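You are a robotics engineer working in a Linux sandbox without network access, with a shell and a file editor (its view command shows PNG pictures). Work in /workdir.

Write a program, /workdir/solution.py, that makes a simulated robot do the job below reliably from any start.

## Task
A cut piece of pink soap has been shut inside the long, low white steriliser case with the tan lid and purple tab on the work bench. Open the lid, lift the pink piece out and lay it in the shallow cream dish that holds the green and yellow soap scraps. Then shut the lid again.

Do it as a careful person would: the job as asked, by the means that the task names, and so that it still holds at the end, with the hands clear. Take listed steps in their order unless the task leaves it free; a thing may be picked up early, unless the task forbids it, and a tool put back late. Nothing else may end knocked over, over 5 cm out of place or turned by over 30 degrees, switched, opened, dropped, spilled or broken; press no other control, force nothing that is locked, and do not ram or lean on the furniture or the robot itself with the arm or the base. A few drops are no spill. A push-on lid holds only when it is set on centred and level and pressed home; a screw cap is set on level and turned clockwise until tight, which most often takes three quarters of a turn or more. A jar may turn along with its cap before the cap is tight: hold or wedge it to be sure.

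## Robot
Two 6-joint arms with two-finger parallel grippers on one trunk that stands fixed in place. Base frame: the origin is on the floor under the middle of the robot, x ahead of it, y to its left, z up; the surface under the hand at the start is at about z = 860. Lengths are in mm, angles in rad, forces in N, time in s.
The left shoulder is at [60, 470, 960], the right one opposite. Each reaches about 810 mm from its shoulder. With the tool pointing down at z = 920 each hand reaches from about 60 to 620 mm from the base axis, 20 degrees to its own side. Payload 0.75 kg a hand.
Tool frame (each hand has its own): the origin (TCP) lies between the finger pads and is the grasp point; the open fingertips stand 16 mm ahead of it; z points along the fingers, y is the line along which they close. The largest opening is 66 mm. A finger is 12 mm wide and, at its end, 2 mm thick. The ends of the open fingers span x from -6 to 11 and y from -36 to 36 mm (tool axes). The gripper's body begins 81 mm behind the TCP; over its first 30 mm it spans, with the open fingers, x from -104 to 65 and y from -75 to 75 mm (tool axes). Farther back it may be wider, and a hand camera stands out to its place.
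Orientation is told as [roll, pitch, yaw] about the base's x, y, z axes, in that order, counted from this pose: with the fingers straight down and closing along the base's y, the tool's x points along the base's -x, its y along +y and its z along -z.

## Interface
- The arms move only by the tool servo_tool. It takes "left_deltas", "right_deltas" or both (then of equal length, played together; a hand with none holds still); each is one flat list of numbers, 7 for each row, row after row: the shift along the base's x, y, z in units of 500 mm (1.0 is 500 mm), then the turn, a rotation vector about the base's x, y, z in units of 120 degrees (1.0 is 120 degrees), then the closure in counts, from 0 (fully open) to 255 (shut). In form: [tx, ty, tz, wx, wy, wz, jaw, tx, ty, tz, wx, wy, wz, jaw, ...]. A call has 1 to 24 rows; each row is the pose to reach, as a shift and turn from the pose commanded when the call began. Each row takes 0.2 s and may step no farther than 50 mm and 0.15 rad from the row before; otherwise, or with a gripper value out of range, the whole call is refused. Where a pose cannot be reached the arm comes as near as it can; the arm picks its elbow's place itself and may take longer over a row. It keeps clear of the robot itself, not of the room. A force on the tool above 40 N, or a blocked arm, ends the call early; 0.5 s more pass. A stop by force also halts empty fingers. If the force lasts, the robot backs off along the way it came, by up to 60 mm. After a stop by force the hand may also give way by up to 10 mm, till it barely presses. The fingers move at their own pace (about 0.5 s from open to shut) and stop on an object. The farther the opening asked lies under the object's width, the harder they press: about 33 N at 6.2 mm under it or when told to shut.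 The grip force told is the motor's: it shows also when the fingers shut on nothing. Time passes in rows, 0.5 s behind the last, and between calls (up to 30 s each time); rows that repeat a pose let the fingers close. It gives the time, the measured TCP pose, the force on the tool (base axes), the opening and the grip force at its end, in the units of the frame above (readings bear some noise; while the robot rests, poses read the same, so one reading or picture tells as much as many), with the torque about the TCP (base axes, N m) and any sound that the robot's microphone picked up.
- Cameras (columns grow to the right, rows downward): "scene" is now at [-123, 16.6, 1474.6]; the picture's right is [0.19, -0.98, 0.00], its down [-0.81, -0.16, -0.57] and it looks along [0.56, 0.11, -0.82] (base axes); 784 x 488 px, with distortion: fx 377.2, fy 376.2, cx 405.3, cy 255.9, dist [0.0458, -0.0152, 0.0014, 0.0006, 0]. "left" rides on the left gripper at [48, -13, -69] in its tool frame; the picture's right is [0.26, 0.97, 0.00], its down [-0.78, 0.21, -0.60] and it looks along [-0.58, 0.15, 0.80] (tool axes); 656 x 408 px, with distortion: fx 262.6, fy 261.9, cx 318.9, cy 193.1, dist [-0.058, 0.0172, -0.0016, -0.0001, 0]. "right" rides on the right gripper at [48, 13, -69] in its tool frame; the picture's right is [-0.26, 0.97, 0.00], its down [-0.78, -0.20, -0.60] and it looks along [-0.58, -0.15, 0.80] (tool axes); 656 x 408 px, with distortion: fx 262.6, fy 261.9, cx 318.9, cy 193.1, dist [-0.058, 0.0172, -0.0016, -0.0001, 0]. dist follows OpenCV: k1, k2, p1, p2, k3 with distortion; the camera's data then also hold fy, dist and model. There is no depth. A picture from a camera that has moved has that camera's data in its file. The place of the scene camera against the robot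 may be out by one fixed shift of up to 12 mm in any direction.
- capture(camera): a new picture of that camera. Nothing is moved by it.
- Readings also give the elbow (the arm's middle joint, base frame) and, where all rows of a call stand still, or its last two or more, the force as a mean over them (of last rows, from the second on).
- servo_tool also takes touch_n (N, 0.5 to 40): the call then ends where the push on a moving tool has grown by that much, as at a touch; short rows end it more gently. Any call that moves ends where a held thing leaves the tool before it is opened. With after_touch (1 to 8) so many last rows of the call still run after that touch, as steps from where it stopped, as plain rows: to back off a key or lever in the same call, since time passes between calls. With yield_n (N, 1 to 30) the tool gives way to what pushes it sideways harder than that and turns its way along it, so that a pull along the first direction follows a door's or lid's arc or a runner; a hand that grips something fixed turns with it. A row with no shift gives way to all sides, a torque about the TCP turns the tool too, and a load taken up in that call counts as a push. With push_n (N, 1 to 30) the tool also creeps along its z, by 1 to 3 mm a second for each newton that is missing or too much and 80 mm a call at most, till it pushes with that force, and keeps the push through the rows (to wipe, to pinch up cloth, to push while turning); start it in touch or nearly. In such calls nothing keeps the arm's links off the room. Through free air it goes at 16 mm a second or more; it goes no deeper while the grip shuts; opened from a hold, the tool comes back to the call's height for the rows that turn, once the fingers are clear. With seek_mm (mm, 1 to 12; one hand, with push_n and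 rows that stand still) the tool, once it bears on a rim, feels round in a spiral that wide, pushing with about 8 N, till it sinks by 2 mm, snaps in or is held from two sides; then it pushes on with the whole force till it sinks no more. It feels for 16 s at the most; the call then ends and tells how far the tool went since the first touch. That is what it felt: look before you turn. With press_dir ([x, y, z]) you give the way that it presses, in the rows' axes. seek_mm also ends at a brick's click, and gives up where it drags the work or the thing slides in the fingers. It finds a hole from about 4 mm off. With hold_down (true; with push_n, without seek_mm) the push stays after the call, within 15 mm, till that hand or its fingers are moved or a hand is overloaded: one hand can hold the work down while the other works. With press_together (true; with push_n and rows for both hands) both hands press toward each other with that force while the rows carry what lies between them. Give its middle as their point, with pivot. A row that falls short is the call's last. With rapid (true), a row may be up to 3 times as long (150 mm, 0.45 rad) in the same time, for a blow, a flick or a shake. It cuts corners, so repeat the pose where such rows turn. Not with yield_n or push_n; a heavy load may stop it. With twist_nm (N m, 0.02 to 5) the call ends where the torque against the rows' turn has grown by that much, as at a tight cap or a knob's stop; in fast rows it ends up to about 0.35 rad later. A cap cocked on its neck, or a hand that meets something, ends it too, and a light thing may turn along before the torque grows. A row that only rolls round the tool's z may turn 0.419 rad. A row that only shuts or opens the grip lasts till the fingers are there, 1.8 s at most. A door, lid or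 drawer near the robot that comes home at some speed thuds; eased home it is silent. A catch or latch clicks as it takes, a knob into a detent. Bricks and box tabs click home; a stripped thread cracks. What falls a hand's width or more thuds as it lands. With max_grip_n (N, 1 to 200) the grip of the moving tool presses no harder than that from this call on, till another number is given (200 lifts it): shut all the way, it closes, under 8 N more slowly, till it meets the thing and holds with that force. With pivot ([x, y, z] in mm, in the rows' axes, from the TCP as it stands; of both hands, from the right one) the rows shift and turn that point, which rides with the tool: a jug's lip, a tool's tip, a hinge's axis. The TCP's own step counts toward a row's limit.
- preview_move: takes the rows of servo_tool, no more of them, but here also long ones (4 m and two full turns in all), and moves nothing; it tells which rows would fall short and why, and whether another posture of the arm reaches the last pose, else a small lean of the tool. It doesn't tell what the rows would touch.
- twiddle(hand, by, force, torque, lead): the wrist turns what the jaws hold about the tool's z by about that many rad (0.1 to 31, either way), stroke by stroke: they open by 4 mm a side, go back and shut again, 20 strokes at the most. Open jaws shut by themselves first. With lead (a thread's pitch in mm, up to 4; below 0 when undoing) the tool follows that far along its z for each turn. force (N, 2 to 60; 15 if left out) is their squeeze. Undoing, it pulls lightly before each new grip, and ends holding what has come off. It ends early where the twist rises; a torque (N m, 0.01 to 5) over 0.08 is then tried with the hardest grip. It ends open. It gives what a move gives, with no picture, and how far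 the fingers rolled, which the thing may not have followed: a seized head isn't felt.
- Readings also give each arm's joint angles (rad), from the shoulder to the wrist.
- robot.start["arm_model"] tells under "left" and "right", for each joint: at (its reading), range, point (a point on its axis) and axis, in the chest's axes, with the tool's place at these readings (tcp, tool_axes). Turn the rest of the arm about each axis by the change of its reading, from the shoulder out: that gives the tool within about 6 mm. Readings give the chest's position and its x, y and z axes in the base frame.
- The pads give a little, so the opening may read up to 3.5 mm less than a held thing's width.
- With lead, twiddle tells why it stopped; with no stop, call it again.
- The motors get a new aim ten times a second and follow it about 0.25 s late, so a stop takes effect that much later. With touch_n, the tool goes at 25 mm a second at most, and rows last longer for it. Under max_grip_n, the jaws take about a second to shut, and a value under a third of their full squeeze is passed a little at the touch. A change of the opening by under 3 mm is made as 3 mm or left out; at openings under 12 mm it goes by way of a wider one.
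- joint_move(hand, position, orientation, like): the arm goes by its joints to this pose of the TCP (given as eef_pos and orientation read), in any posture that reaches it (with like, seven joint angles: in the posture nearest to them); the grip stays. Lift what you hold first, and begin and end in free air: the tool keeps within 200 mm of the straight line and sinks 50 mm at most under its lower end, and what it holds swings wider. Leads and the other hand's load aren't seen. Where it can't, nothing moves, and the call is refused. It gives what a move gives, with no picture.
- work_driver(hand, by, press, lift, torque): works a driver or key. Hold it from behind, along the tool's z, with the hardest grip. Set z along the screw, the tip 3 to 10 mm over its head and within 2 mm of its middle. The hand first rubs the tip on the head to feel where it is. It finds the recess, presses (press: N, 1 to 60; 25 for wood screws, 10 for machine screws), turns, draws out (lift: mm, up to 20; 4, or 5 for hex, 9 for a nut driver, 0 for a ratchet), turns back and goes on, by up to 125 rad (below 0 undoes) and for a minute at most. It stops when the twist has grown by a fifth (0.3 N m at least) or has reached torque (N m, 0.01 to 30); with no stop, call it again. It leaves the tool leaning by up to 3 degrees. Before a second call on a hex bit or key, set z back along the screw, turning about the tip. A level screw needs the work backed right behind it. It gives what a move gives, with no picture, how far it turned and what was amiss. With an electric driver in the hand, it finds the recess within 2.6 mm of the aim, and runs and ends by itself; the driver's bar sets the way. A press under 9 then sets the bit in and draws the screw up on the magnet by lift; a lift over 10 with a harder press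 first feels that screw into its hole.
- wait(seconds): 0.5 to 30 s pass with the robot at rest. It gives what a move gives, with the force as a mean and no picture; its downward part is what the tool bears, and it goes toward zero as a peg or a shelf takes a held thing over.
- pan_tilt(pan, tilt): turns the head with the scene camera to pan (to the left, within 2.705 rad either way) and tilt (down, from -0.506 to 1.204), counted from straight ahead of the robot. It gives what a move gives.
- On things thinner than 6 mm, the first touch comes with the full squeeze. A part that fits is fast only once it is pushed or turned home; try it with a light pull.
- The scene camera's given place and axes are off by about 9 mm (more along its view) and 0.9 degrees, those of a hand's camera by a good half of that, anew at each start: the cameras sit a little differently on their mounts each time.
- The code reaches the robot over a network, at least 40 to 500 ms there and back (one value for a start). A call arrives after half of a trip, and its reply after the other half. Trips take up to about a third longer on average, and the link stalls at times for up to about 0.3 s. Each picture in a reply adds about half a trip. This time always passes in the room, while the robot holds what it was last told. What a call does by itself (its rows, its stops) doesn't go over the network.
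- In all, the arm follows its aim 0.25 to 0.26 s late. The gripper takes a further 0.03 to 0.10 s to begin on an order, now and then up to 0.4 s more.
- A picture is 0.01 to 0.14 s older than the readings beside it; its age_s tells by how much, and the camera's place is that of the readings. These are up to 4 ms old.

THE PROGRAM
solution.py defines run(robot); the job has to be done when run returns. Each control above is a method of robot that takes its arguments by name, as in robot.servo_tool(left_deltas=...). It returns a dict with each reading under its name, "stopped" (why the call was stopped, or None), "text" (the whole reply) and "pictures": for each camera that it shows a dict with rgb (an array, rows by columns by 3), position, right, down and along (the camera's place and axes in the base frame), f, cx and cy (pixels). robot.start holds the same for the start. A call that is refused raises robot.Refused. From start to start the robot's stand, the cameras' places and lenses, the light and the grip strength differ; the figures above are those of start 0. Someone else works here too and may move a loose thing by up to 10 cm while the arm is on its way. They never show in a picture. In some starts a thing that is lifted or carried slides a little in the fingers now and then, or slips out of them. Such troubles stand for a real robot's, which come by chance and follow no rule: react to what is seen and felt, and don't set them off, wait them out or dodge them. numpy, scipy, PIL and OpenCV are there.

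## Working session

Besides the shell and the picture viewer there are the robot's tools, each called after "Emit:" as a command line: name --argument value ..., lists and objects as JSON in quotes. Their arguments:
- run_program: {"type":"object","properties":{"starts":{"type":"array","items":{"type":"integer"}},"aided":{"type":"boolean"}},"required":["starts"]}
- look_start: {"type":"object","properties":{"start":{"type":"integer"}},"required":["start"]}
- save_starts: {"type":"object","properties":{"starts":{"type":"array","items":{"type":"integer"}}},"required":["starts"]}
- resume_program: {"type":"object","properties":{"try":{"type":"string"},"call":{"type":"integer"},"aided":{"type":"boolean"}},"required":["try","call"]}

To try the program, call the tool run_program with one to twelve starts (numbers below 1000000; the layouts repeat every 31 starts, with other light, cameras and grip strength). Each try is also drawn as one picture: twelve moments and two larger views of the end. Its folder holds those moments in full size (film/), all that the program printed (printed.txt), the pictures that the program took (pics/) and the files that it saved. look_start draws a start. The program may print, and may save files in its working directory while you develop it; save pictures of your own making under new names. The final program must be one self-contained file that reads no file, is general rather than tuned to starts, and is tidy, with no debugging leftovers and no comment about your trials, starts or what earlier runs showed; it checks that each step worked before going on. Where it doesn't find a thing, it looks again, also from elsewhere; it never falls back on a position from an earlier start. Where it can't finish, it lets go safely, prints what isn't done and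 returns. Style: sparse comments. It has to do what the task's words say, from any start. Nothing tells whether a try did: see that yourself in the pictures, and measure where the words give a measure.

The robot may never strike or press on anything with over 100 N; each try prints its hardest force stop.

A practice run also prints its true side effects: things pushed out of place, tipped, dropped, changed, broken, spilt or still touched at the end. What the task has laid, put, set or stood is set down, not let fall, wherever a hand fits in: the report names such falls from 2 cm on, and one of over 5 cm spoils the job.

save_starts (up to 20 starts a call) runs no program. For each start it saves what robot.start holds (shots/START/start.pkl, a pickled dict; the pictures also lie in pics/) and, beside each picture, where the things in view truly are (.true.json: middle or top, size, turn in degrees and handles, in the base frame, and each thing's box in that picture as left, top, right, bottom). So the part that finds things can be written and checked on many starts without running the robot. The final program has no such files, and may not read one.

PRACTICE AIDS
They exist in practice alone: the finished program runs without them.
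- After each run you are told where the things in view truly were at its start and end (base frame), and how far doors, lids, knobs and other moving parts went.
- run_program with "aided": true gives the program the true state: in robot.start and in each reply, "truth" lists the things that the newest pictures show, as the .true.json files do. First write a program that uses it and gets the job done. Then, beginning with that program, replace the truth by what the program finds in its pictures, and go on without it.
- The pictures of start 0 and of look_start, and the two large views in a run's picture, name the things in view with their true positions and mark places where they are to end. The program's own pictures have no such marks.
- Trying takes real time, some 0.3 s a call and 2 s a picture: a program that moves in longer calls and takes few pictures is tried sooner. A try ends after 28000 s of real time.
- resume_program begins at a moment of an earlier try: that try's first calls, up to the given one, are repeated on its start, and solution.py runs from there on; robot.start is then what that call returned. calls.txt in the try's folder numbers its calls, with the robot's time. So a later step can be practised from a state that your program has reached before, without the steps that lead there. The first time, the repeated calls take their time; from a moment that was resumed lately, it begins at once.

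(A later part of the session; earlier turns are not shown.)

```bash
cd /workdir && wc -l src/* && cat dev/build.sh && cat src/a_geometry.py src/b_vision.py
```

```text
  126 src/a_geometry.py
  233 src/b_vision.py
  112 src/c_case.py
  120 src/d_dish.py
  195 src/e_arm.py
  515 src/f_job.py
 1301 total
#!/bin/bash
cd /workdir
cat src/[a-f]_*.py > solution.py
[ "$1" = dev ] && cat dev/wrap.py >> solution.py
[ -n "$2" ] && cat "$2" >> solution.py
python3 -c "import ast;ast.parse(open('solution.py').read())" && wc -l solution.py
"""Open the steriliser, move the pink soap piece to the scrap dish and shut the lid.

Lengths are in mm. Angles are in degrees, except joint angles and rotation vectors.
"""
from copy import copy
from dataclasses import dataclass
from itertools import product
from typing import Callable

import cv2
import numpy as np
from scipy import ndimage
from scipy.optimize import least_squares
from scipy.spatial.transform import Rotation

BENCH = 860.0
HANDS = ("left", "right")
DOWN = np.diag([-1.0, 1.0, -1.0])

# The case's frame: origin in the middle of its top, x toward the hinge, z up.
CASE_HALF = np.array([75.0, 117.5])
CASE_HEIGHT = 74.0
HINGE = np.array([74.0, 0.0, 4.0])
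DISPLAY = np.array([-59.0, 50.0, 0.3])
BUTTON = np.array([-59.0, -75.0, 4.0])
WELL_MIDDLE = np.array([14.0, 0.0, -56.5])
WELL_HALF = np.array([47.5, 102.0])
TAB_WIDTH = 40.0

SOAP_HALF = np.array([24.0, 15.0, 5.5])
DISH_HALF = np.array([85.0, 40.0])
DISH_RIM = 14.0
DISH_FLOOR = 3.0


class Trouble(Exception):
    """A step could not be done."""


# ---------------------------------------------------------------- geometry

def spin(vector):
    return cv2.Rodrigues(np.asarray(vector, float))[0]


def spin_between(start, end):
    return Rotation.from_matrix(end @ start.T).as_rotvec()


def about(axis, degrees):
    return spin(np.eye(3)["xyz".index(axis)] * np.radians(degrees))


def wrap(degrees, period=360.0):
    return (degrees + period / 2) % period - period / 2


@dataclass
class Pose:
    p: np.ndarray
    R: np.ndarray

    def out(self, points):
        return np.asarray(points, float) @ self.R.T + self.p

    def into(self, points):
        return (np.asarray(points, float) - self.p) @ self.R

    def __matmul__(self, other):
        return Pose(self.out(other.p), self.R @ other.R)

    def inverse(self):
        return Pose(-self.p @ self.R, self.R.T)

    def shifted(self, shift):
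        return Pose(self.p + shift, self.R)

    def backed(self, distance):
        return self.shifted(-distance * self.R[:, 2])

    @property
    def yaw(self):
        return np.degrees(np.arctan2(self.R[1, 0], self.R[0, 0]))


def apart(one, other):
    return np.linalg.norm(one.p - other.p)


def level(x, y, z, yaw):
    return Pose(np.array([x, y, z], float), about("z", yaw))


def hinged(angle):
    turn = about("y", angle)
    return Pose(HINGE - turn @ HINGE, turn)


def reaching(heading, tilt):
    """Tool axes with the hand's camera toward the heading and the fingers leaning that way."""
    return about("z", heading) @ about("y", -tilt) @ about("z", 180) @ DOWN


def lattice(*axes):
    return np.array(list(product(*axes)), float)


def rounded_box(middle, half, radius):
    steps = np.radians([0, 30, 60, 90])
    ball = np.array([(np.cos(u) * np.cos(v), np.sin(u) * np.cos(v), np.sin(v))
                     for u in steps for v in steps])
    corner = np.asarray(half) - radius + radius * ball
    return np.concatenate([middle + corner * signs for signs in product((-1, 1), repeat=3)])


def rounded_ring(middle, half, radius):
    steps = np.radians(np.linspace(0, 90, 7))
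    corner = np.asarray(half) - radius + radius * np.c_[np.cos(steps), np.sin(steps)]
    ring = np.concatenate([corner * signs for signs in product((-1, 1), repeat=2)])
    return np.c_[ring, np.zeros(len(ring))] + middle


def box_distance(points, middle, half):
    beyond = np.abs(points - middle) - half
    return np.linalg.norm(np.maximum(beyond, 0), axis=-1) + np.minimum(beyond.max(-1), 0)


# ---------------------------------------------------------------- vision

class View:
    """A picture with its lens, its camera's pose and its colour channels."""

    def __init__(self, picture):
        self.rgb = np.asarray(picture["rgb"], np.float32)
        axes = np.array([picture[key] for key in ("right", "down", "along")], float).T
        self.eye = Pose(np.array(picture["position"], float), Rotation.from_matrix(axes).as_matrix())
        self.focal = np.array([picture["f"], picture.get("fy", picture["f"])], float)
        self.centre = np.array([picture["cx"], picture["cy"]], float)
        self.dist = np.array(picture.get("dist", np.zeros(5)), float)
        self.free = np.ones(self.rgb.shape[:2], np.uint8)
        self.tool = None
        self.doubt = 0.7  # how far the camera may lean from its given axes
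        red, green, blue = self.planes = cv2.GaussianBlur(self.rgb, (0, 0), 0.7).transpose(2, 0, 1)
        total = red + green + blue + 30
        self.channels = {
            "dark": -np.sqrt(total / 200),
            "violet": -green / 150,
            "blue": 5 * (blue - red) / total,
            "yellow": (green - blue) / 50,
            "green": 8 * (green - red) / total,
            "pink": (red + blue - 2 * green) / 60,
        }

    def project(self, points, eye=None):
        local = (eye or self.eye).into(points)
        depth = np.maximum(local[..., 2], 5.0)
        x, y = np.clip(local[..., 0] / depth, -4, 4), np.clip(local[..., 1] / depth, -4, 4)
        k1, k2, p1, p2, k3 = self.dist[:5]
        r2 = np.minimum(x * x + y * y, 3.0)
        gain = 1 + r2 * (k1 + r2 * (k2 + r2 * k3))
        bent = np.stack([x * gain + 2 * p1 * x * y + p2 * (r2 + 2 * x * x),
                         y * gain + 2 * p2 * x * y + p1 * (r2 + 2 * y * y)], -1)
        return bent * self.focal + self.centre

    def on_plane(self, pixels, z):
        flat = (np.asarray(pixels, float).reshape(-1, 1, 2) - self.centre) / self.focal
        flat = cv2.undistortPoints(flat, np.eye(3), self.dist).reshape(-1, 2)
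        rays = np.c_[flat, np.ones(len(flat))] @ self.eye.R.T
        return self.eye.p + rays * ((z - self.eye.p[2]) / np.minimum(rays[:, 2:], -1e-3))

    @staticmethod
    def read(image, pixels, order=1):
        return ndimage.map_coordinates(image, [pixels[..., 1], pixels[..., 0]], order=order, mode="nearest")

    def shows(self, pixels):
        limit = np.array(self.free.shape[::-1]) - 3
        return ((pixels > 2) & (pixels < limit)).all(-1) & (self.read(self.free, pixels, 0) > 0)

    def hide(self, corners, eye=None):
        hull = cv2.convexHull(self.project(corners, eye).astype(np.int32))
        cv2.fillConvexPoly(self.free, hull, 0)
        cv2.polylines(self.free, [hull], True, 0, 6)

    def colours(self, points):
        pixels = self.project(points)
        pixels = pixels[self.shows(pixels)]
        return np.stack([self.read(self.rgb[..., c], pixels) for c in range(3)], -1)

    def tints(self, points):
        """The colour at each point with its brightness taken out; zero where the point doesn't show."""
        pixels = self.project(points)
        colour = np.stack([self.read(ndimage.uniform_filter(plane, 3), pixels) for plane in self.planes], -1)
        bright = colour.mean(1, keepdims=True)
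        return (colour - bright) / (bright + 10) * self.shows(pixels)[:, None]

    def blobs(self, mask, z):
        """Each patch of the mask as a rectangle at height z: middle, length, width, yaw and area."""
        contours = cv2.findContours(mask.astype(np.uint8) & self.free, cv2.RETR_LIST, cv2.CHAIN_APPROX_NONE)[0]
        for contour in contours:
            if cv2.contourArea(contour, True) > -10:
                continue
            ground = self.on_plane(contour, z)[:, :2].astype(np.float32)
            middle, (length, width), yaw = cv2.minAreaRect(ground)
            if length < width:
                length, width, yaw = width, length, yaw + 90
            yield Blob(np.r_[middle, z], length, width, yaw, cv2.contourArea(ground))


@dataclass
class Blob:
    middle: np.ndarray
    length: float
    width: float
    yaw: float
    area: float


@dataclass
class Part:
    """A convex solid that stands out in one channel; trusted picks the usable bits of its outline."""
    corners: np.ndarray
    channel: str
    trusted: Callable = None
    on_lid: bool = False
    spacing: float = 4.0


def outline(view, part, pose, eye):
    """Points on a part's silhouette (in its own frame), their pixels and outward normals."""
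    pixels = view.project(pose.out(part.corners), eye)
    ring = cv2.convexHull(pixels.astype(np.float32), returnPoints=False)[:, 0]
    ring = np.r_[ring, ring[0]]
    run = np.r_[0, np.cumsum(np.linalg.norm(np.diff(pixels[ring], axis=0), axis=1))]
    count = int(np.clip(run[-1] / part.spacing, 12, 400))
    at = (np.arange(count) + 0.5) * run[-1] / count
    points, ahead = (np.stack([np.interp(s, run, part.corners[ring, c]) for c in range(3)], -1)
                     for s in (at, at + 0.1))
    here = view.project(pose.out(points), eye)
    normals = (view.project(pose.out(ahead), eye) - here)[:, ::-1] * [1, -1]
    normals /= np.linalg.norm(normals, axis=1, keepdims=True) + 1e-9
    normals *= np.sign(((here - pixels.mean(0)) * normals).sum())
    keep = view.shows(here)
    if part.trusted:
        keep &= part.trusted(points)
    return points[keep], here[keep], normals[keep]


def edge_strength(view, part, pixels, normals, offsets):
    probes = pixels[:, None] + normals[:, None] * offsets[:, None]
    step = offsets[1] - offsets[0]
    profile = view.read(view.channels[part.channel], probes)
    drop = -ndimage.gaussian_filter1d(profile, 0.9 / step, axis=1, order=1) / step
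    return drop * view.shows(probes)


@dataclass
class Fit:
    x: np.ndarray
    matched: list
    sampled: list

    def share(self, which=slice(None)):
        return np.sum(self.matched[which]) / max(np.sum(self.sampled[which]), 1)


def fit_outlines(view, parts, place, start, spread, reaches, prior=None):
    """Adjust x until the parts' outlines lie on edges; place(x, part) gives (pose, eye)."""
    x, spread = np.array(start, float), np.array(spread, float)
    prior = x.copy() if prior is None else np.array(prior, float)
    for reach in reaches:
        offsets = np.arange(-reach - 1.0, reach + 1.1, 0.25 if reach < 8 else 0.5)
        matches, sampled = [], []
        for part in parts:
            points, pixels, normals = outline(view, part, *place(x, part))
            drop = edge_strength(view, part, pixels, normals, offsets)
            best = (drop * (1 - 0.4 * (offsets / offsets[-1]) ** 2)).argmax(1)
            good = (drop[np.arange(len(best)), best] > 0.02) & (best > 0) & (best < len(offsets) - 1)
            matches.append((points[good], (pixels + normals * offsets[best, None])[good], normals[good]))
            sampled.append(len(points))

        def misses(guess):
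            found = []
            for part, (points, edges, normals) in zip(parts, matches):
                pose, eye = place(guess, part)
                found.append(((view.project(pose.out(points), eye) - edges) * normals).sum(1))
            return found

        scale = max(reach / 3, 0.7)
        miss = np.concatenate(misses(x))
        slope = np.stack([np.concatenate(misses(x + 0.01 * d)) - miss for d in np.diag(spread)], -1) / 0.01
        change = np.zeros(len(x))
        for _ in range(8):
            weight = 0.15 / (scale ** 2 + (miss + slope @ change) ** 2)
            change = -np.linalg.solve((slope.T * weight) @ slope + np.eye(len(x)),
                                      slope.T @ (weight * miss) + (x - prior) / spread)
        x = x + change * spread
    return Fit(x, np.array([(np.abs(m) < 1.5).sum() for m in misses(x)]), np.array(sampled))


def finger(side, gap, back, taper=0.33):
    """Corners of a finger in the tool frame, from its tip to so far behind the tip."""
    inner = gap / 2 - 0.4
    return np.array([(x, side * (inner + y), 15.3 - d) for d in (0, back) for x, y in (
        (8.9 + 0.2 * d, 0.08 * d), (8.9 + 0.2 * d, 0.3 + 0.42 * d), (-1.4 - taper * d, 0.08 * d))])


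def calibrate_mount(view, tool, gap):
    """The camera's true pose in the tool frame, from where it sees the open fingertips."""
    told = Pose(tool.into(view.eye.p), tool.R.T @ view.eye.R)
    parts = [Part(finger(side, gap, 45), "dark", lambda p: p[:, 2] > np.where(p[:, 0] > 0, -8, -25), spacing=3)
             for side in (-1, 1)]

    def place(x, _):
        return level(0, 0, 0, 0), Pose(told.p + x[:3], spin(np.radians(x[3:])) @ told.R)

    best = None
    for shift in sorted(product((0, -7, 7), repeat=3), key=np.linalg.norm):
        fit = fit_outlines(view, parts, place, np.r_[shift, 0, 0, 0], [5, 5, 5, 0.4, 0.4, 0.4],
                           (20, 12, 7, 4, 2, 2), np.zeros(6))
        best = max(best or fit, fit, key=Fit.share)
        if best.share() > 0.97:
            break
    return place(best.x, None)[1], best.share()


def mask_fingers(view, mount, gap):
    for side in (-1, 1):
        root = [(x, side * (gap / 2 + y), z) for x, y, z in (
            (13, 6, 0), (19, 17, -20), (20, 30, -28), (22, 42, -48), (-27, 5, -62), (25, 8, -62), (-15, 30, -40))]
        for corners in (finger(side, gap, 75), root):
            view.hide(corners, mount)


def leaned(view, lean):
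    """The camera's pose if the hand, or the head, truly leans by this rotation vector (degrees)."""
    turn = spin(np.radians(lean))
    pivot = (view.tool or view.eye).p
    return Pose(pivot + turn @ (view.eye.p - pivot), turn @ view.eye.R)


def edge_score(view, parts, poses, shifts):
    """How much of the parts' outlines lies on edges, for each shift in pixels."""
    score = np.zeros(len(shifts))
    for part, pose in zip(parts, poses):
        _, pixels, normals = outline(view, part, pose, view.eye)
        moved = pixels + shifts[:, None]
        channel = view.channels[part.channel]
        drop = view.read(channel, moved - 2.5 * normals) - view.read(channel, moved + 2.5 * normals)
        score += (np.clip(drop, -0.1, 0.3) * view.shows(moved)).sum(1)
    return score


def best_shift(view, parts, poses, depth, radius):
    """The shift in mm, across the line of sight, that lays the outlines best on edges."""
    steps = np.arange(-radius, radius + 1, 2.0)
    shifts = np.array(list(product(steps, steps)))
    best = shifts[edge_score(view, parts, poses, shifts).argmax()]
    return view.eye.R[:, :2] @ (best / view.focal * depth)
```

```bash
cd /workdir && cat src/c_case.py src/d_dish.py
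```

```text
DECK = [
    Part(rounded_ring(DISPLAY, (9, 20), 0.1), "dark", spacing=2),
    Part(np.r_[rounded_ring(BUTTON, (10, 10), 10), rounded_ring(BUTTON - [0, 0, 4], (10, 10), 10)],
         "violet", spacing=2),
    Part(rounded_ring([-59, -35, 0.3], (4, 4), 4), "dark", spacing=2),
]
SHELL = Part(np.concatenate([rounded_ring([0, 0, z], CASE_HALF - inset, 25 - inset)
                             for z, inset in ((0, 2.6), (-2.6, 0), (-71.4, 0), (-74, 2.6))]),
             "blue", lambda p: (p[:, 0] < -46) & (p[:, 2] > -66), spacing=3)
WELL = Part(rounded_ring(WELL_MIDDLE * [1, 1, 0], WELL_HALF, 10), "dark",
            lambda p: (p[:, 0] < 50) & ((np.abs(p[:, 1]) < 88) | (p[:, 0] > -20)), spacing=6)
TAB = Part(rounded_box([-37, 0, 19], [5, 20, 10], 4), "blue", on_lid=True, spacing=2)


@dataclass
class Case:
    pose: Pose
    lid: float = 0.0

    LANDMARK = (-59, -10, 0)
    HEIGHT = BENCH + CASE_HEIGHT
    STATIONS = ((-120, 60, 165, 20), (-120, -60, 110, 35), (-120, 0, 75, 38), (35, 0, 110, 35), (0, 60, 210, 38))

    @property
    def heading(self):
        return self.pose.yaw

    def find(self, view):
        return find_case(view, self.pose)

    @property
    def lid_pose(self):
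        return self.pose @ hinged(self.lid)

    def pose_of(self, part):
        return self.lid_pose if part.on_lid else self.pose


def case_guesses(view):
    """Poses at which a black window and a purple knob lie as on the case's deck."""
    red, green, blue = view.planes
    bright = (red + green + blue) / 3
    around = cv2.dilate(bright, np.ones((41, 41)))
    z = BENCH + CASE_HEIGHT
    windows = [b for b in view.blobs(bright < 0.3 * around, z) if 24 < b.length < 56 and 8 < b.width < 30]
    violet = (np.minimum(blue, 1.25 * red) - green) / (bright + 20) > 0.1
    knobs = [b for b in view.blobs(violet, z) if 11 < b.length < 36 and b.width > 6]
    for window, knob in product(windows, knobs):
        across = window.middle - knob.middle
        if 100 < np.linalg.norm(across) < 155:
            turn = about("z", np.degrees(np.arctan2(across[1], across[0])) - 90)
            middle = (window.middle + knob.middle - turn @ (DISPLAY + BUTTON)) / 2
            yield Pose(np.r_[middle[:2], z], turn)


def fit_case(view, case, parts, spread, reaches):
    """x holds the case's place and yaw, the lid's angle and the camera's lean about x and y."""
    def place(x, part):
        return Case(level(*x[:4]), x[4]).pose_of(part), leaned(view, [*x[5:], 0])

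    fit = fit_outlines(view, parts, place, np.r_[case.pose.p, case.pose.yaw, case.lid, 0, 0], spread, reaches)
    return Case(level(*fit.x[:4]), fit.x[4]), np.r_[fit.x[5:], 0], fit


def lid_angle(view, pose):
    """The angle at which the purple tab shows best, or None."""
    angles = np.arange(-4.0, 110.0)
    sideways = np.outer(np.arange(-6, 7, 2.0), (view.eye.R.T @ pose.R[:, 1])[:2])
    scores = []
    for angle in angles:
        lid = Case(pose, angle).lid_pose
        colours = view.colours(lid.out([(-37, y, z) for y in range(-14, 15, 4) for z in (16, 20, 24)]))
        purple = np.sum(colours[:, 2] > 1.02 * colours[:, 1]) / 24
        count = len(outline(view, TAB, lid, view.eye)[0])
        scores.append(purple * edge_score(view, [TAB], [lid], sideways).max() / max(count, 20) if purple else 0)
    return angles[np.argmax(scores)] if max(scores) > 0.08 else None


def find_case(view, expected=None):
    """The case, or None; the view is levelled by it. The lid's angle is None where the tab is hidden."""
    guesses = list(case_guesses(view))
    if expected:
        depth = view.eye.into(expected.out(DISPLAY))[2]
        guesses.append(expected.shifted(best_shift(view, DECK, [expected] * 3, depth, 30)))
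    spread = [20, 20, 8, 8, 1, view.doubt, view.doubt]
    fits = [fit_case(view, Case(guess), DECK + [SHELL], spread, (9, 6, 4, 3, 2, 2)) for guess in guesses]
    fits = [f for f in fits
            if f[2].share() > 0.6 and f[2].share(slice(3)) > 0.65 and np.sort(f[2].matched[:3])[1] >= 8]
    if not fits:
        return None
    case, lean, _ = max(fits, key=lambda f: f[2].matched.sum())
    view.eye = leaned(view, lean)
    case.lid = lid_angle(view, case.pose)
    if case.lid is not None:
        case = fit_case(view, case, DECK + [SHELL, TAB], [5, 5, 3, 2, 4, 0.01, 0.01], (5, 3, 2, 2))[0]
    return case


def track_tab(view, case):
    """The case again, fitted from close by so that its tab lies where it shows; None if it doesn't."""
    depth = view.eye.into(case.lid_pose.out(TAB.corners.mean(0)))[2]
    case = Case(case.pose.shifted(best_shift(view, [TAB], [case.lid_pose], depth, 34)), case.lid)
    spread = [5, 5, 3, 1.5, 2 if case.lid else 0.01, 0.01, 0.01]
    case, _, fit = fit_case(view, case, [TAB] + DECK, spread, (9, 6, 4, 3, 2, 2))
    return case if fit.matched[0] > 30 and fit.share(0) > 0.45 else None


def track_well(view, case):
    """The open case again, fitted from close above its well; unchanged if too little of it shows."""
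    found, _, fit = fit_case(view, case, DECK + [SHELL, WELL], [6, 6, 5, 3, 0.01, 0.01, 0.01], (16, 10, 6, 4, 2, 2))
    return found if fit.share() > 0.65 and fit.matched.sum() > 60 else case


# A bar of soap and the dish have their origin in the middle of their underside, x along their length.
BAR = rounded_box([0, 0, SOAP_HALF[2]], SOAP_HALF, 3.5)
RIM = Part(np.r_[rounded_ring([0, 0, DISH_RIM], DISH_HALF, 8), rounded_ring([0, 0, 3], DISH_HALF - 2, 8)],
           "green", spacing=3)


@dataclass
class Dish:
    pose: Pose
    scraps: dict  # channel: pose in the dish's frame

    LANDMARK = (0, 0, 10)
    HEIGHT = BENCH + 10
    STATIONS = ((-100, -60, 220, 30), (-60, 60, 200, 28), (-60, -60, 130, 28), (-20, -40, 150, 10), (-20, 0, 200, 12))
    heading = 0.0

    @staticmethod
    def find(view):
        return find_dish(view)

    @property
    def parts(self):
        return [RIM] + [Part(pose.out(BAR), channel, spacing=3) for channel, pose in self.scraps.items()]

    def holds(self, point, margin=0.0):
        return (np.abs(self.pose.into(point)[:2]) < DISH_HALF - margin).all()


def fit_bar(view, channel, guess, height_spread):
    fit = fit_outlines(view, [Part(BAR, channel, spacing=2)], lambda x, _: (level(*x), view.eye),
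                       np.r_[guess.p, guess.yaw], [12, 12, height_spread, 15], (9, 6, 4, 3, 2, 2))
    return level(*fit.x), fit


def dish_around(view, seed):
    """The pose around this point at which a rim of the dish's size shows best."""
    along, across = np.arange(-150, 151, 2.0), np.arange(-66, 67, 2.0)
    grid = np.stack([*np.meshgrid(along, across), np.zeros((len(across), len(along)))], -1)
    outside = box_distance(grid[11:-11, 31:-31, :2], 0, DISH_HALF)
    rim = (np.where(np.abs(outside) < 4.5, -np.sign(outside), 0)).astype(np.float32)
    found = []
    for yaw in range(0, 180, 3):
        frame = level(*seed[:2], BENCH + DISH_RIM, yaw)
        patch = view.read(view.channels["green"], view.project(frame.out(grid)))
        patch = np.clip(patch, *np.percentile(patch, [25, 80])).astype(np.float32)
        score = cv2.matchTemplate(patch, rim, cv2.TM_CCOEFF)
        row, column = np.unravel_index(score.argmax(), score.shape)
        found.append((score.max(), frame @ level(2 * (column - 31), 2 * (row - 11), -DISH_RIM, 0)))
    return max(found, key=lambda f: f[0])[1]


def find_scraps(view, pose):
    z = pose.p[2] + DISH_FLOOR
    floor = view.project(pose.out([(x, y, 10) for x in range(-72, 73, 4) for y in (-16, 0, 16)]))
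    inside = np.zeros_like(view.free)
    cv2.fillConvexPoly(inside, cv2.convexHull(view.project(pose.out(RIM.corners * 0.92)).astype(np.int32)), 1)
    scraps = {}
    for channel in ("green", "yellow"):
        image = view.channels[channel]
        least = np.percentile(view.read(image, floor), [50, 94]).mean()
        for blob in view.blobs((image > least) & inside, z + 8):
            if 800 < blob.area < 2400:
                bar, fit = fit_bar(view, channel, level(*blob.middle[:2], z, blob.yaw), 0.1)
                if fit.share() > 0.6:
                    scraps[channel] = level(*pose.into(bar.p), bar.yaw - pose.yaw)
    return scraps


def fit_dish(view, dish, lean):
    """x holds the dish's place and yaw and the camera's lean about x and y."""
    fit = fit_outlines(view, dish.parts, lambda x, _: (level(*x[:4]), leaned(view, [*x[4:], 0])),
                       np.r_[dish.pose.p, dish.pose.yaw, 0, 0], [15, 15, 5, 6, lean, lean], (9, 6, 4, 3, 2, 2))
    return Dish(level(*fit.x[:4]), dish.scraps), np.r_[fit.x[4:], 0], fit


def find_dish(view):
    """The dish that holds a green and a yellow scrap, or None; the view is levelled by it."""
    red, green, blue = view.planes
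    for ratio in (1.05, 1.1, 1.01):
        blobs = view.blobs((green > ratio * red) & (green > blue) & (green > 80), BENCH + DISH_RIM)
        bars = [b for b in blobs if 30 < b.length < 70 and 15 < b.width < 50 and b.area > 0.7 * b.length * b.width]
        for blob in sorted(bars, key=lambda b: np.linalg.norm(b.middle - view.eye.p))[:3]:
            dish, lean, fit = fit_dish(view, Dish(dish_around(view, blob.middle), {}), view.doubt)
            if fit.share() > 0.7:
                levelled = copy(view)
                levelled.eye = leaned(view, lean)
                dish.scraps = find_scraps(levelled, dish.pose)
                if len(dish.scraps) == 2 and apart(*dish.scraps.values()) > 25:
                    view.eye = levelled.eye
                    return dish
    return None


def track_dish(view, dish):
    depth = view.eye.into(dish.pose.p)[2]
    shift = best_shift(view, dish.parts, [dish.pose] * 3, depth, 24)
    dish, _, fit = fit_dish(view, Dish(dish.pose.shifted(shift), dish.scraps), 0.01)
    return dish if fit.share() > 0.65 and fit.matched.sum() > 80 else None


def pink_bars(view, z):
    """Patches of pink that may be the soap, whole or in part, if it lies at height z."""
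    red, green, blue = view.planes
    pink = 5 * (red + blue - 2 * green) / (red + green + blue + 30)
    rosy = (pink < 1.5) & (red > 0.94 * blue) & (blue > 0.85 * green)
    for least in np.geomspace(0.6, 0.06, 12):
        for blob in view.blobs((pink > least) & rosy, z + 8):
            if blob.area > max(450, 0.6 * blob.length * blob.width) and blob.length < 75 and 14 < blob.width < 50:
                yield level(*blob.middle[:2], z, blob.yaw)


def track_held(view, held):
    """The soap's pose in the tool frame, after any slide between the fingers; None if it doesn't show."""
    def place(x, _):
        return view.tool @ held.shifted([x[0], 0, x[1]]) @ Pose(np.zeros(3), about("y", x[2])), view.eye

    fit = fit_outlines(view, [Part(BAR, "pink", spacing=2)], place, np.zeros(3), [6, 2, 5], (24, 14, 8, 4, 2, 2))
    return view.tool.inverse() @ place(fit.x, None)[0] if fit.share() > 0.6 else None
```

```bash
cd /workdir && cat src/e_arm.py
```

```text
# ---------------------------------------------------------------- arms

class Link:
    """The robot's controls, and the newest readings."""

    def __init__(self, robot):
        self.robot = robot
        self.state = dict(robot.start)

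    def call(self, name, **arguments):
        try:
            reply = getattr(self.robot, name)(**arguments)
        except self.robot.Refused as refusal:
            raise Trouble(f"{name} was refused: {refusal}")
        self.state.update(reply)
        return reply

    def picture(self, camera):
        return View(self.call("capture", camera=camera)["pictures"][camera])


class Arm:
    """One arm. Joint angles are as read; poses are true ones, once its camera has shown the joints' offsets."""

    JOINTS = [0, 1, 3, 4, 5, 6]
    SLACK = np.array([3, 18, 8, 3, 4, 3]) / 1000  # how far friction keeps each joint behind its aim

    def __init__(self, link, side):
        self.link, self.side = link, side
        self.sign = 1 if side == "left" else -1
        model, chest = link.state["arm_model"][side], np.array(link.state["chest position"])
        self.home, self.limits, self.axes, self.points = (
            np.array(model[key], float)[self.JOINTS] for key in ("at", "range", "axis", "point"))
        self.axes /= np.linalg.norm(self.axes, axis=1, keepdims=True)
        self.points += chest
        self.home_tool = Pose(model["tcp"] + chest, Rotation.from_matrix(np.array(model["tool_axes"]).T).as_matrix())
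        self.shoulder = self.points[1]
        self.behind = np.zeros(6)  # the part of the aim's lead that friction takes
        self.beyond = np.zeros(6)  # the rest of it, since the move began: sag, or a push on something
        self.offsets = np.zeros(6)
        self.calibrated = False
        self.jaw = 0
        self.mount, self.mount_share = None, -1.0
        self.prepare(View(link.state["pictures"][side]))

    def reading(self, name):
        return self.link.state[f"{self.side}_{name}"]

    @property
    def gap(self):
        return self.reading("finger_gap")

    @property
    def read_tool(self):
        turn = Rotation.from_euler("xyz", self.reading("orientation")).as_matrix()
        return Pose(np.array(self.reading("eef_pos"), float), turn @ DOWN)

    @property
    def tool(self):
        return self.true(self.angles)

    @property
    def angles(self):
        return self.refine(self.read_tool, np.array(self.reading("joint angles"))[self.JOINTS], 2)[0]

    def forward(self, angles):
        moved, axes, points = level(0, 0, 0, 0), [], []
        for axis, point, change in zip(self.axes, self.points, angles - self.home):
            axes.append(moved.R @ axis)
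            points.append(moved.out(point))
            turn = spin(axis * change)
            moved = moved @ Pose(point - turn @ point, turn)
        tool = moved @ self.home_tool
        return tool, np.r_[np.cross(axes, tool.p - points).T, 200 * np.transpose(axes)]

    def true(self, angles):
        return self.forward(angles + self.offsets)[0]

    def refine(self, pose, angles, rounds):
        for _ in range(rounds):
            tool, slope = self.forward(angles)
            miss = np.r_[pose.p - tool.p, 200 * spin_between(tool.R, pose.R)]
            if np.abs(miss).max() < 0.02:
                break
            step = np.linalg.solve(slope.T @ slope + 4 * np.eye(6), slope.T @ miss)
            angles = angles + step / max(1.0, np.abs(step).max() / 0.5)
        return angles, np.abs(miss).max()

    def solve(self, pose, spare=0.0):
        """Joint angles for a pose, elbow up; None if it is not so many mm within reach."""
        wrist = pose.backed(200).p - self.shoulder
        if not 200 < np.linalg.norm(wrist) < 603 - spare:
            return None
        was = self.points[4] - self.shoulder
        swing = np.arctan2(wrist[1], wrist[0]) - np.arctan2(was[1], was[0])
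        angles = np.array([self.home[0] + swing * self.axes[0, 2], 0.3, 1.3, 0, 1.4, 0])
        turn = self.forward(angles)[0].R.T @ pose.R
        angles[5] = -np.arctan2(turn[1, 0] - turn[0, 1], turn[0, 0] + turn[1, 1])
        angles, miss = self.refine(pose, angles, 25)
        angles -= self.offsets
        angles[5] = wrap(angles[5], 2 * np.pi)
        inside = (angles > self.limits[:, 0] + 0.06) & (angles < self.limits[:, 1] - 0.06)
        return angles if miss < 0.1 and inside.all() and angles[2] > 0.3 and angles[4] > 0.3 else None

    def follow(self, course, **options):
        """Play joint angles row by row, each aim leading its joint by the slack. True if not stopped."""
        here = self.angles
        aims, behind, last = [here + self.behind], self.behind, here
        for angles in course:
            moving = np.abs(angles - last) > 0.0006
            behind = np.where(moving, np.sign(angles - last) * self.SLACK, behind)
            last = np.where(moving, angles, last)
            before, after = self.forward(aims[-1])[0], self.forward(angles + behind)[0]
            rows = 1 + int(max(np.linalg.norm(after.p - before.p) / 46,
                               np.linalg.norm(spin_between(before.R, after.R)) / 0.14))
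            aims += list(np.linspace(aims[-1], angles + behind, rows + 1)[1:])
        for first in range(0, len(aims) - 1, 24):
            origin, *poses = (self.forward(aim)[0] for aim in aims[first:first + 25])
            rows = [np.r_[(pose.p - origin.p) / 500, spin_between(origin.R, pose.R) / np.radians(120), self.jaw]
                    for pose in poses]
            reply = self.link.call("servo_tool", **{f"{self.side}_deltas": np.ravel(rows).tolist()}, **options)
            if reply["stopped"]:
                self.behind = np.zeros(6)
                return False
        lead = aims[-1] - self.angles
        self.behind = np.clip(lead, -self.SLACK, self.SLACK)
        self.beyond += lead - self.behind
        return True

    def course(self, poses, pace):
        course = [self.angles]
        for pose in poses:
            goal = self.solve(pose)
            if goal is None:
                raise Trouble(f"the {self.side} hand cannot reach {pose.p.round()}")
            before, after = self.forward(course[-1])[0], self.forward(goal)[0]
            length = max(np.linalg.norm(after.p - before.p), 250 * np.abs(goal - course[-1]).max())
            course += list(np.linspace(course[-1], goal, int(length / pace) + 2)[1:])
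        return course[1:]

    def move(self, *poses, pace=35.0, within=np.inf, touching=False):
        """Go through the poses at so many mm a row, then correct the last to within so many mm."""
        course = self.course(poses, pace)
        course, miss = course + course[-1:], np.inf
        self.beyond = np.zeros(6)
        for _ in range(3):
            if not self.follow(course):
                raise Trouble(f"the {self.side} arm was stopped: {self.link.state['stopped']}")
            course, before, miss = course[-2:], miss, apart(self.tool, poses[-1])
            if miss <= within or miss > before - 0.5:
                break
        if touching:
            self.behind += self.beyond

    def set_gap(self, gap):
        jaw = float(np.clip(255 * (1 - gap / 66), 0, 255))
        if abs(jaw - self.jaw) > 1:
            self.jaw = jaw
            self.hold(2)

    def grip(self, force):
        self.jaw = 255
        self.hold(5, max_grip_n=force)

    def hold(self, rows, **options):
        before = self.angles
        self.link.call("servo_tool", **{f"{self.side}_deltas": [0, 0, 0, 0, 0, 0, self.jaw] * rows}, **options)
        self.behind += before - self.angles

    def prepare(self, view):
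        if self.gap > 60 and self.mount_share < 0.97:
            mount, share = calibrate_mount(view, self.read_tool, self.gap)
            if share > self.mount_share:
                self.mount, self.mount_share = mount, share
        view.tool, view.doubt = self.tool, 0.4 if self.calibrated else 3.0
        view.eye = view.tool @ self.mount
        mask_fingers(view, self.mount, self.gap)
        return view

    def look(self):
        return self.prepare(self.link.picture(self.side))

    def calibrate(self, sightings, height):
        """Find the offsets at which a level thing at this height keeps its pose in (angles, pose in hand) pairs."""
        slope = np.linalg.inv(self.forward(sightings[0][0])[1]) * np.repeat([4, 200 * np.radians(3)], 3)

        def misses(error):
            poses = [self.forward(angles + slope @ error)[0] @ seen for angles, seen in sightings]
            places = np.array([pose.p for pose in poses])
            return np.r_[np.diff(places, axis=0).ravel() / 1.3, wrap(np.diff([pose.yaw for pose in poses]), 180) / 0.8,
                         np.degrees([pose.R[:2, 2] for pose in poses]).ravel() / 1.8, (places[0, 2] - height) / 3, error]

        self.offsets = slope @ least_squares(misses, np.zeros(6), loss="cauchy", f_scale=3).x
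        self.calibrated = True
```

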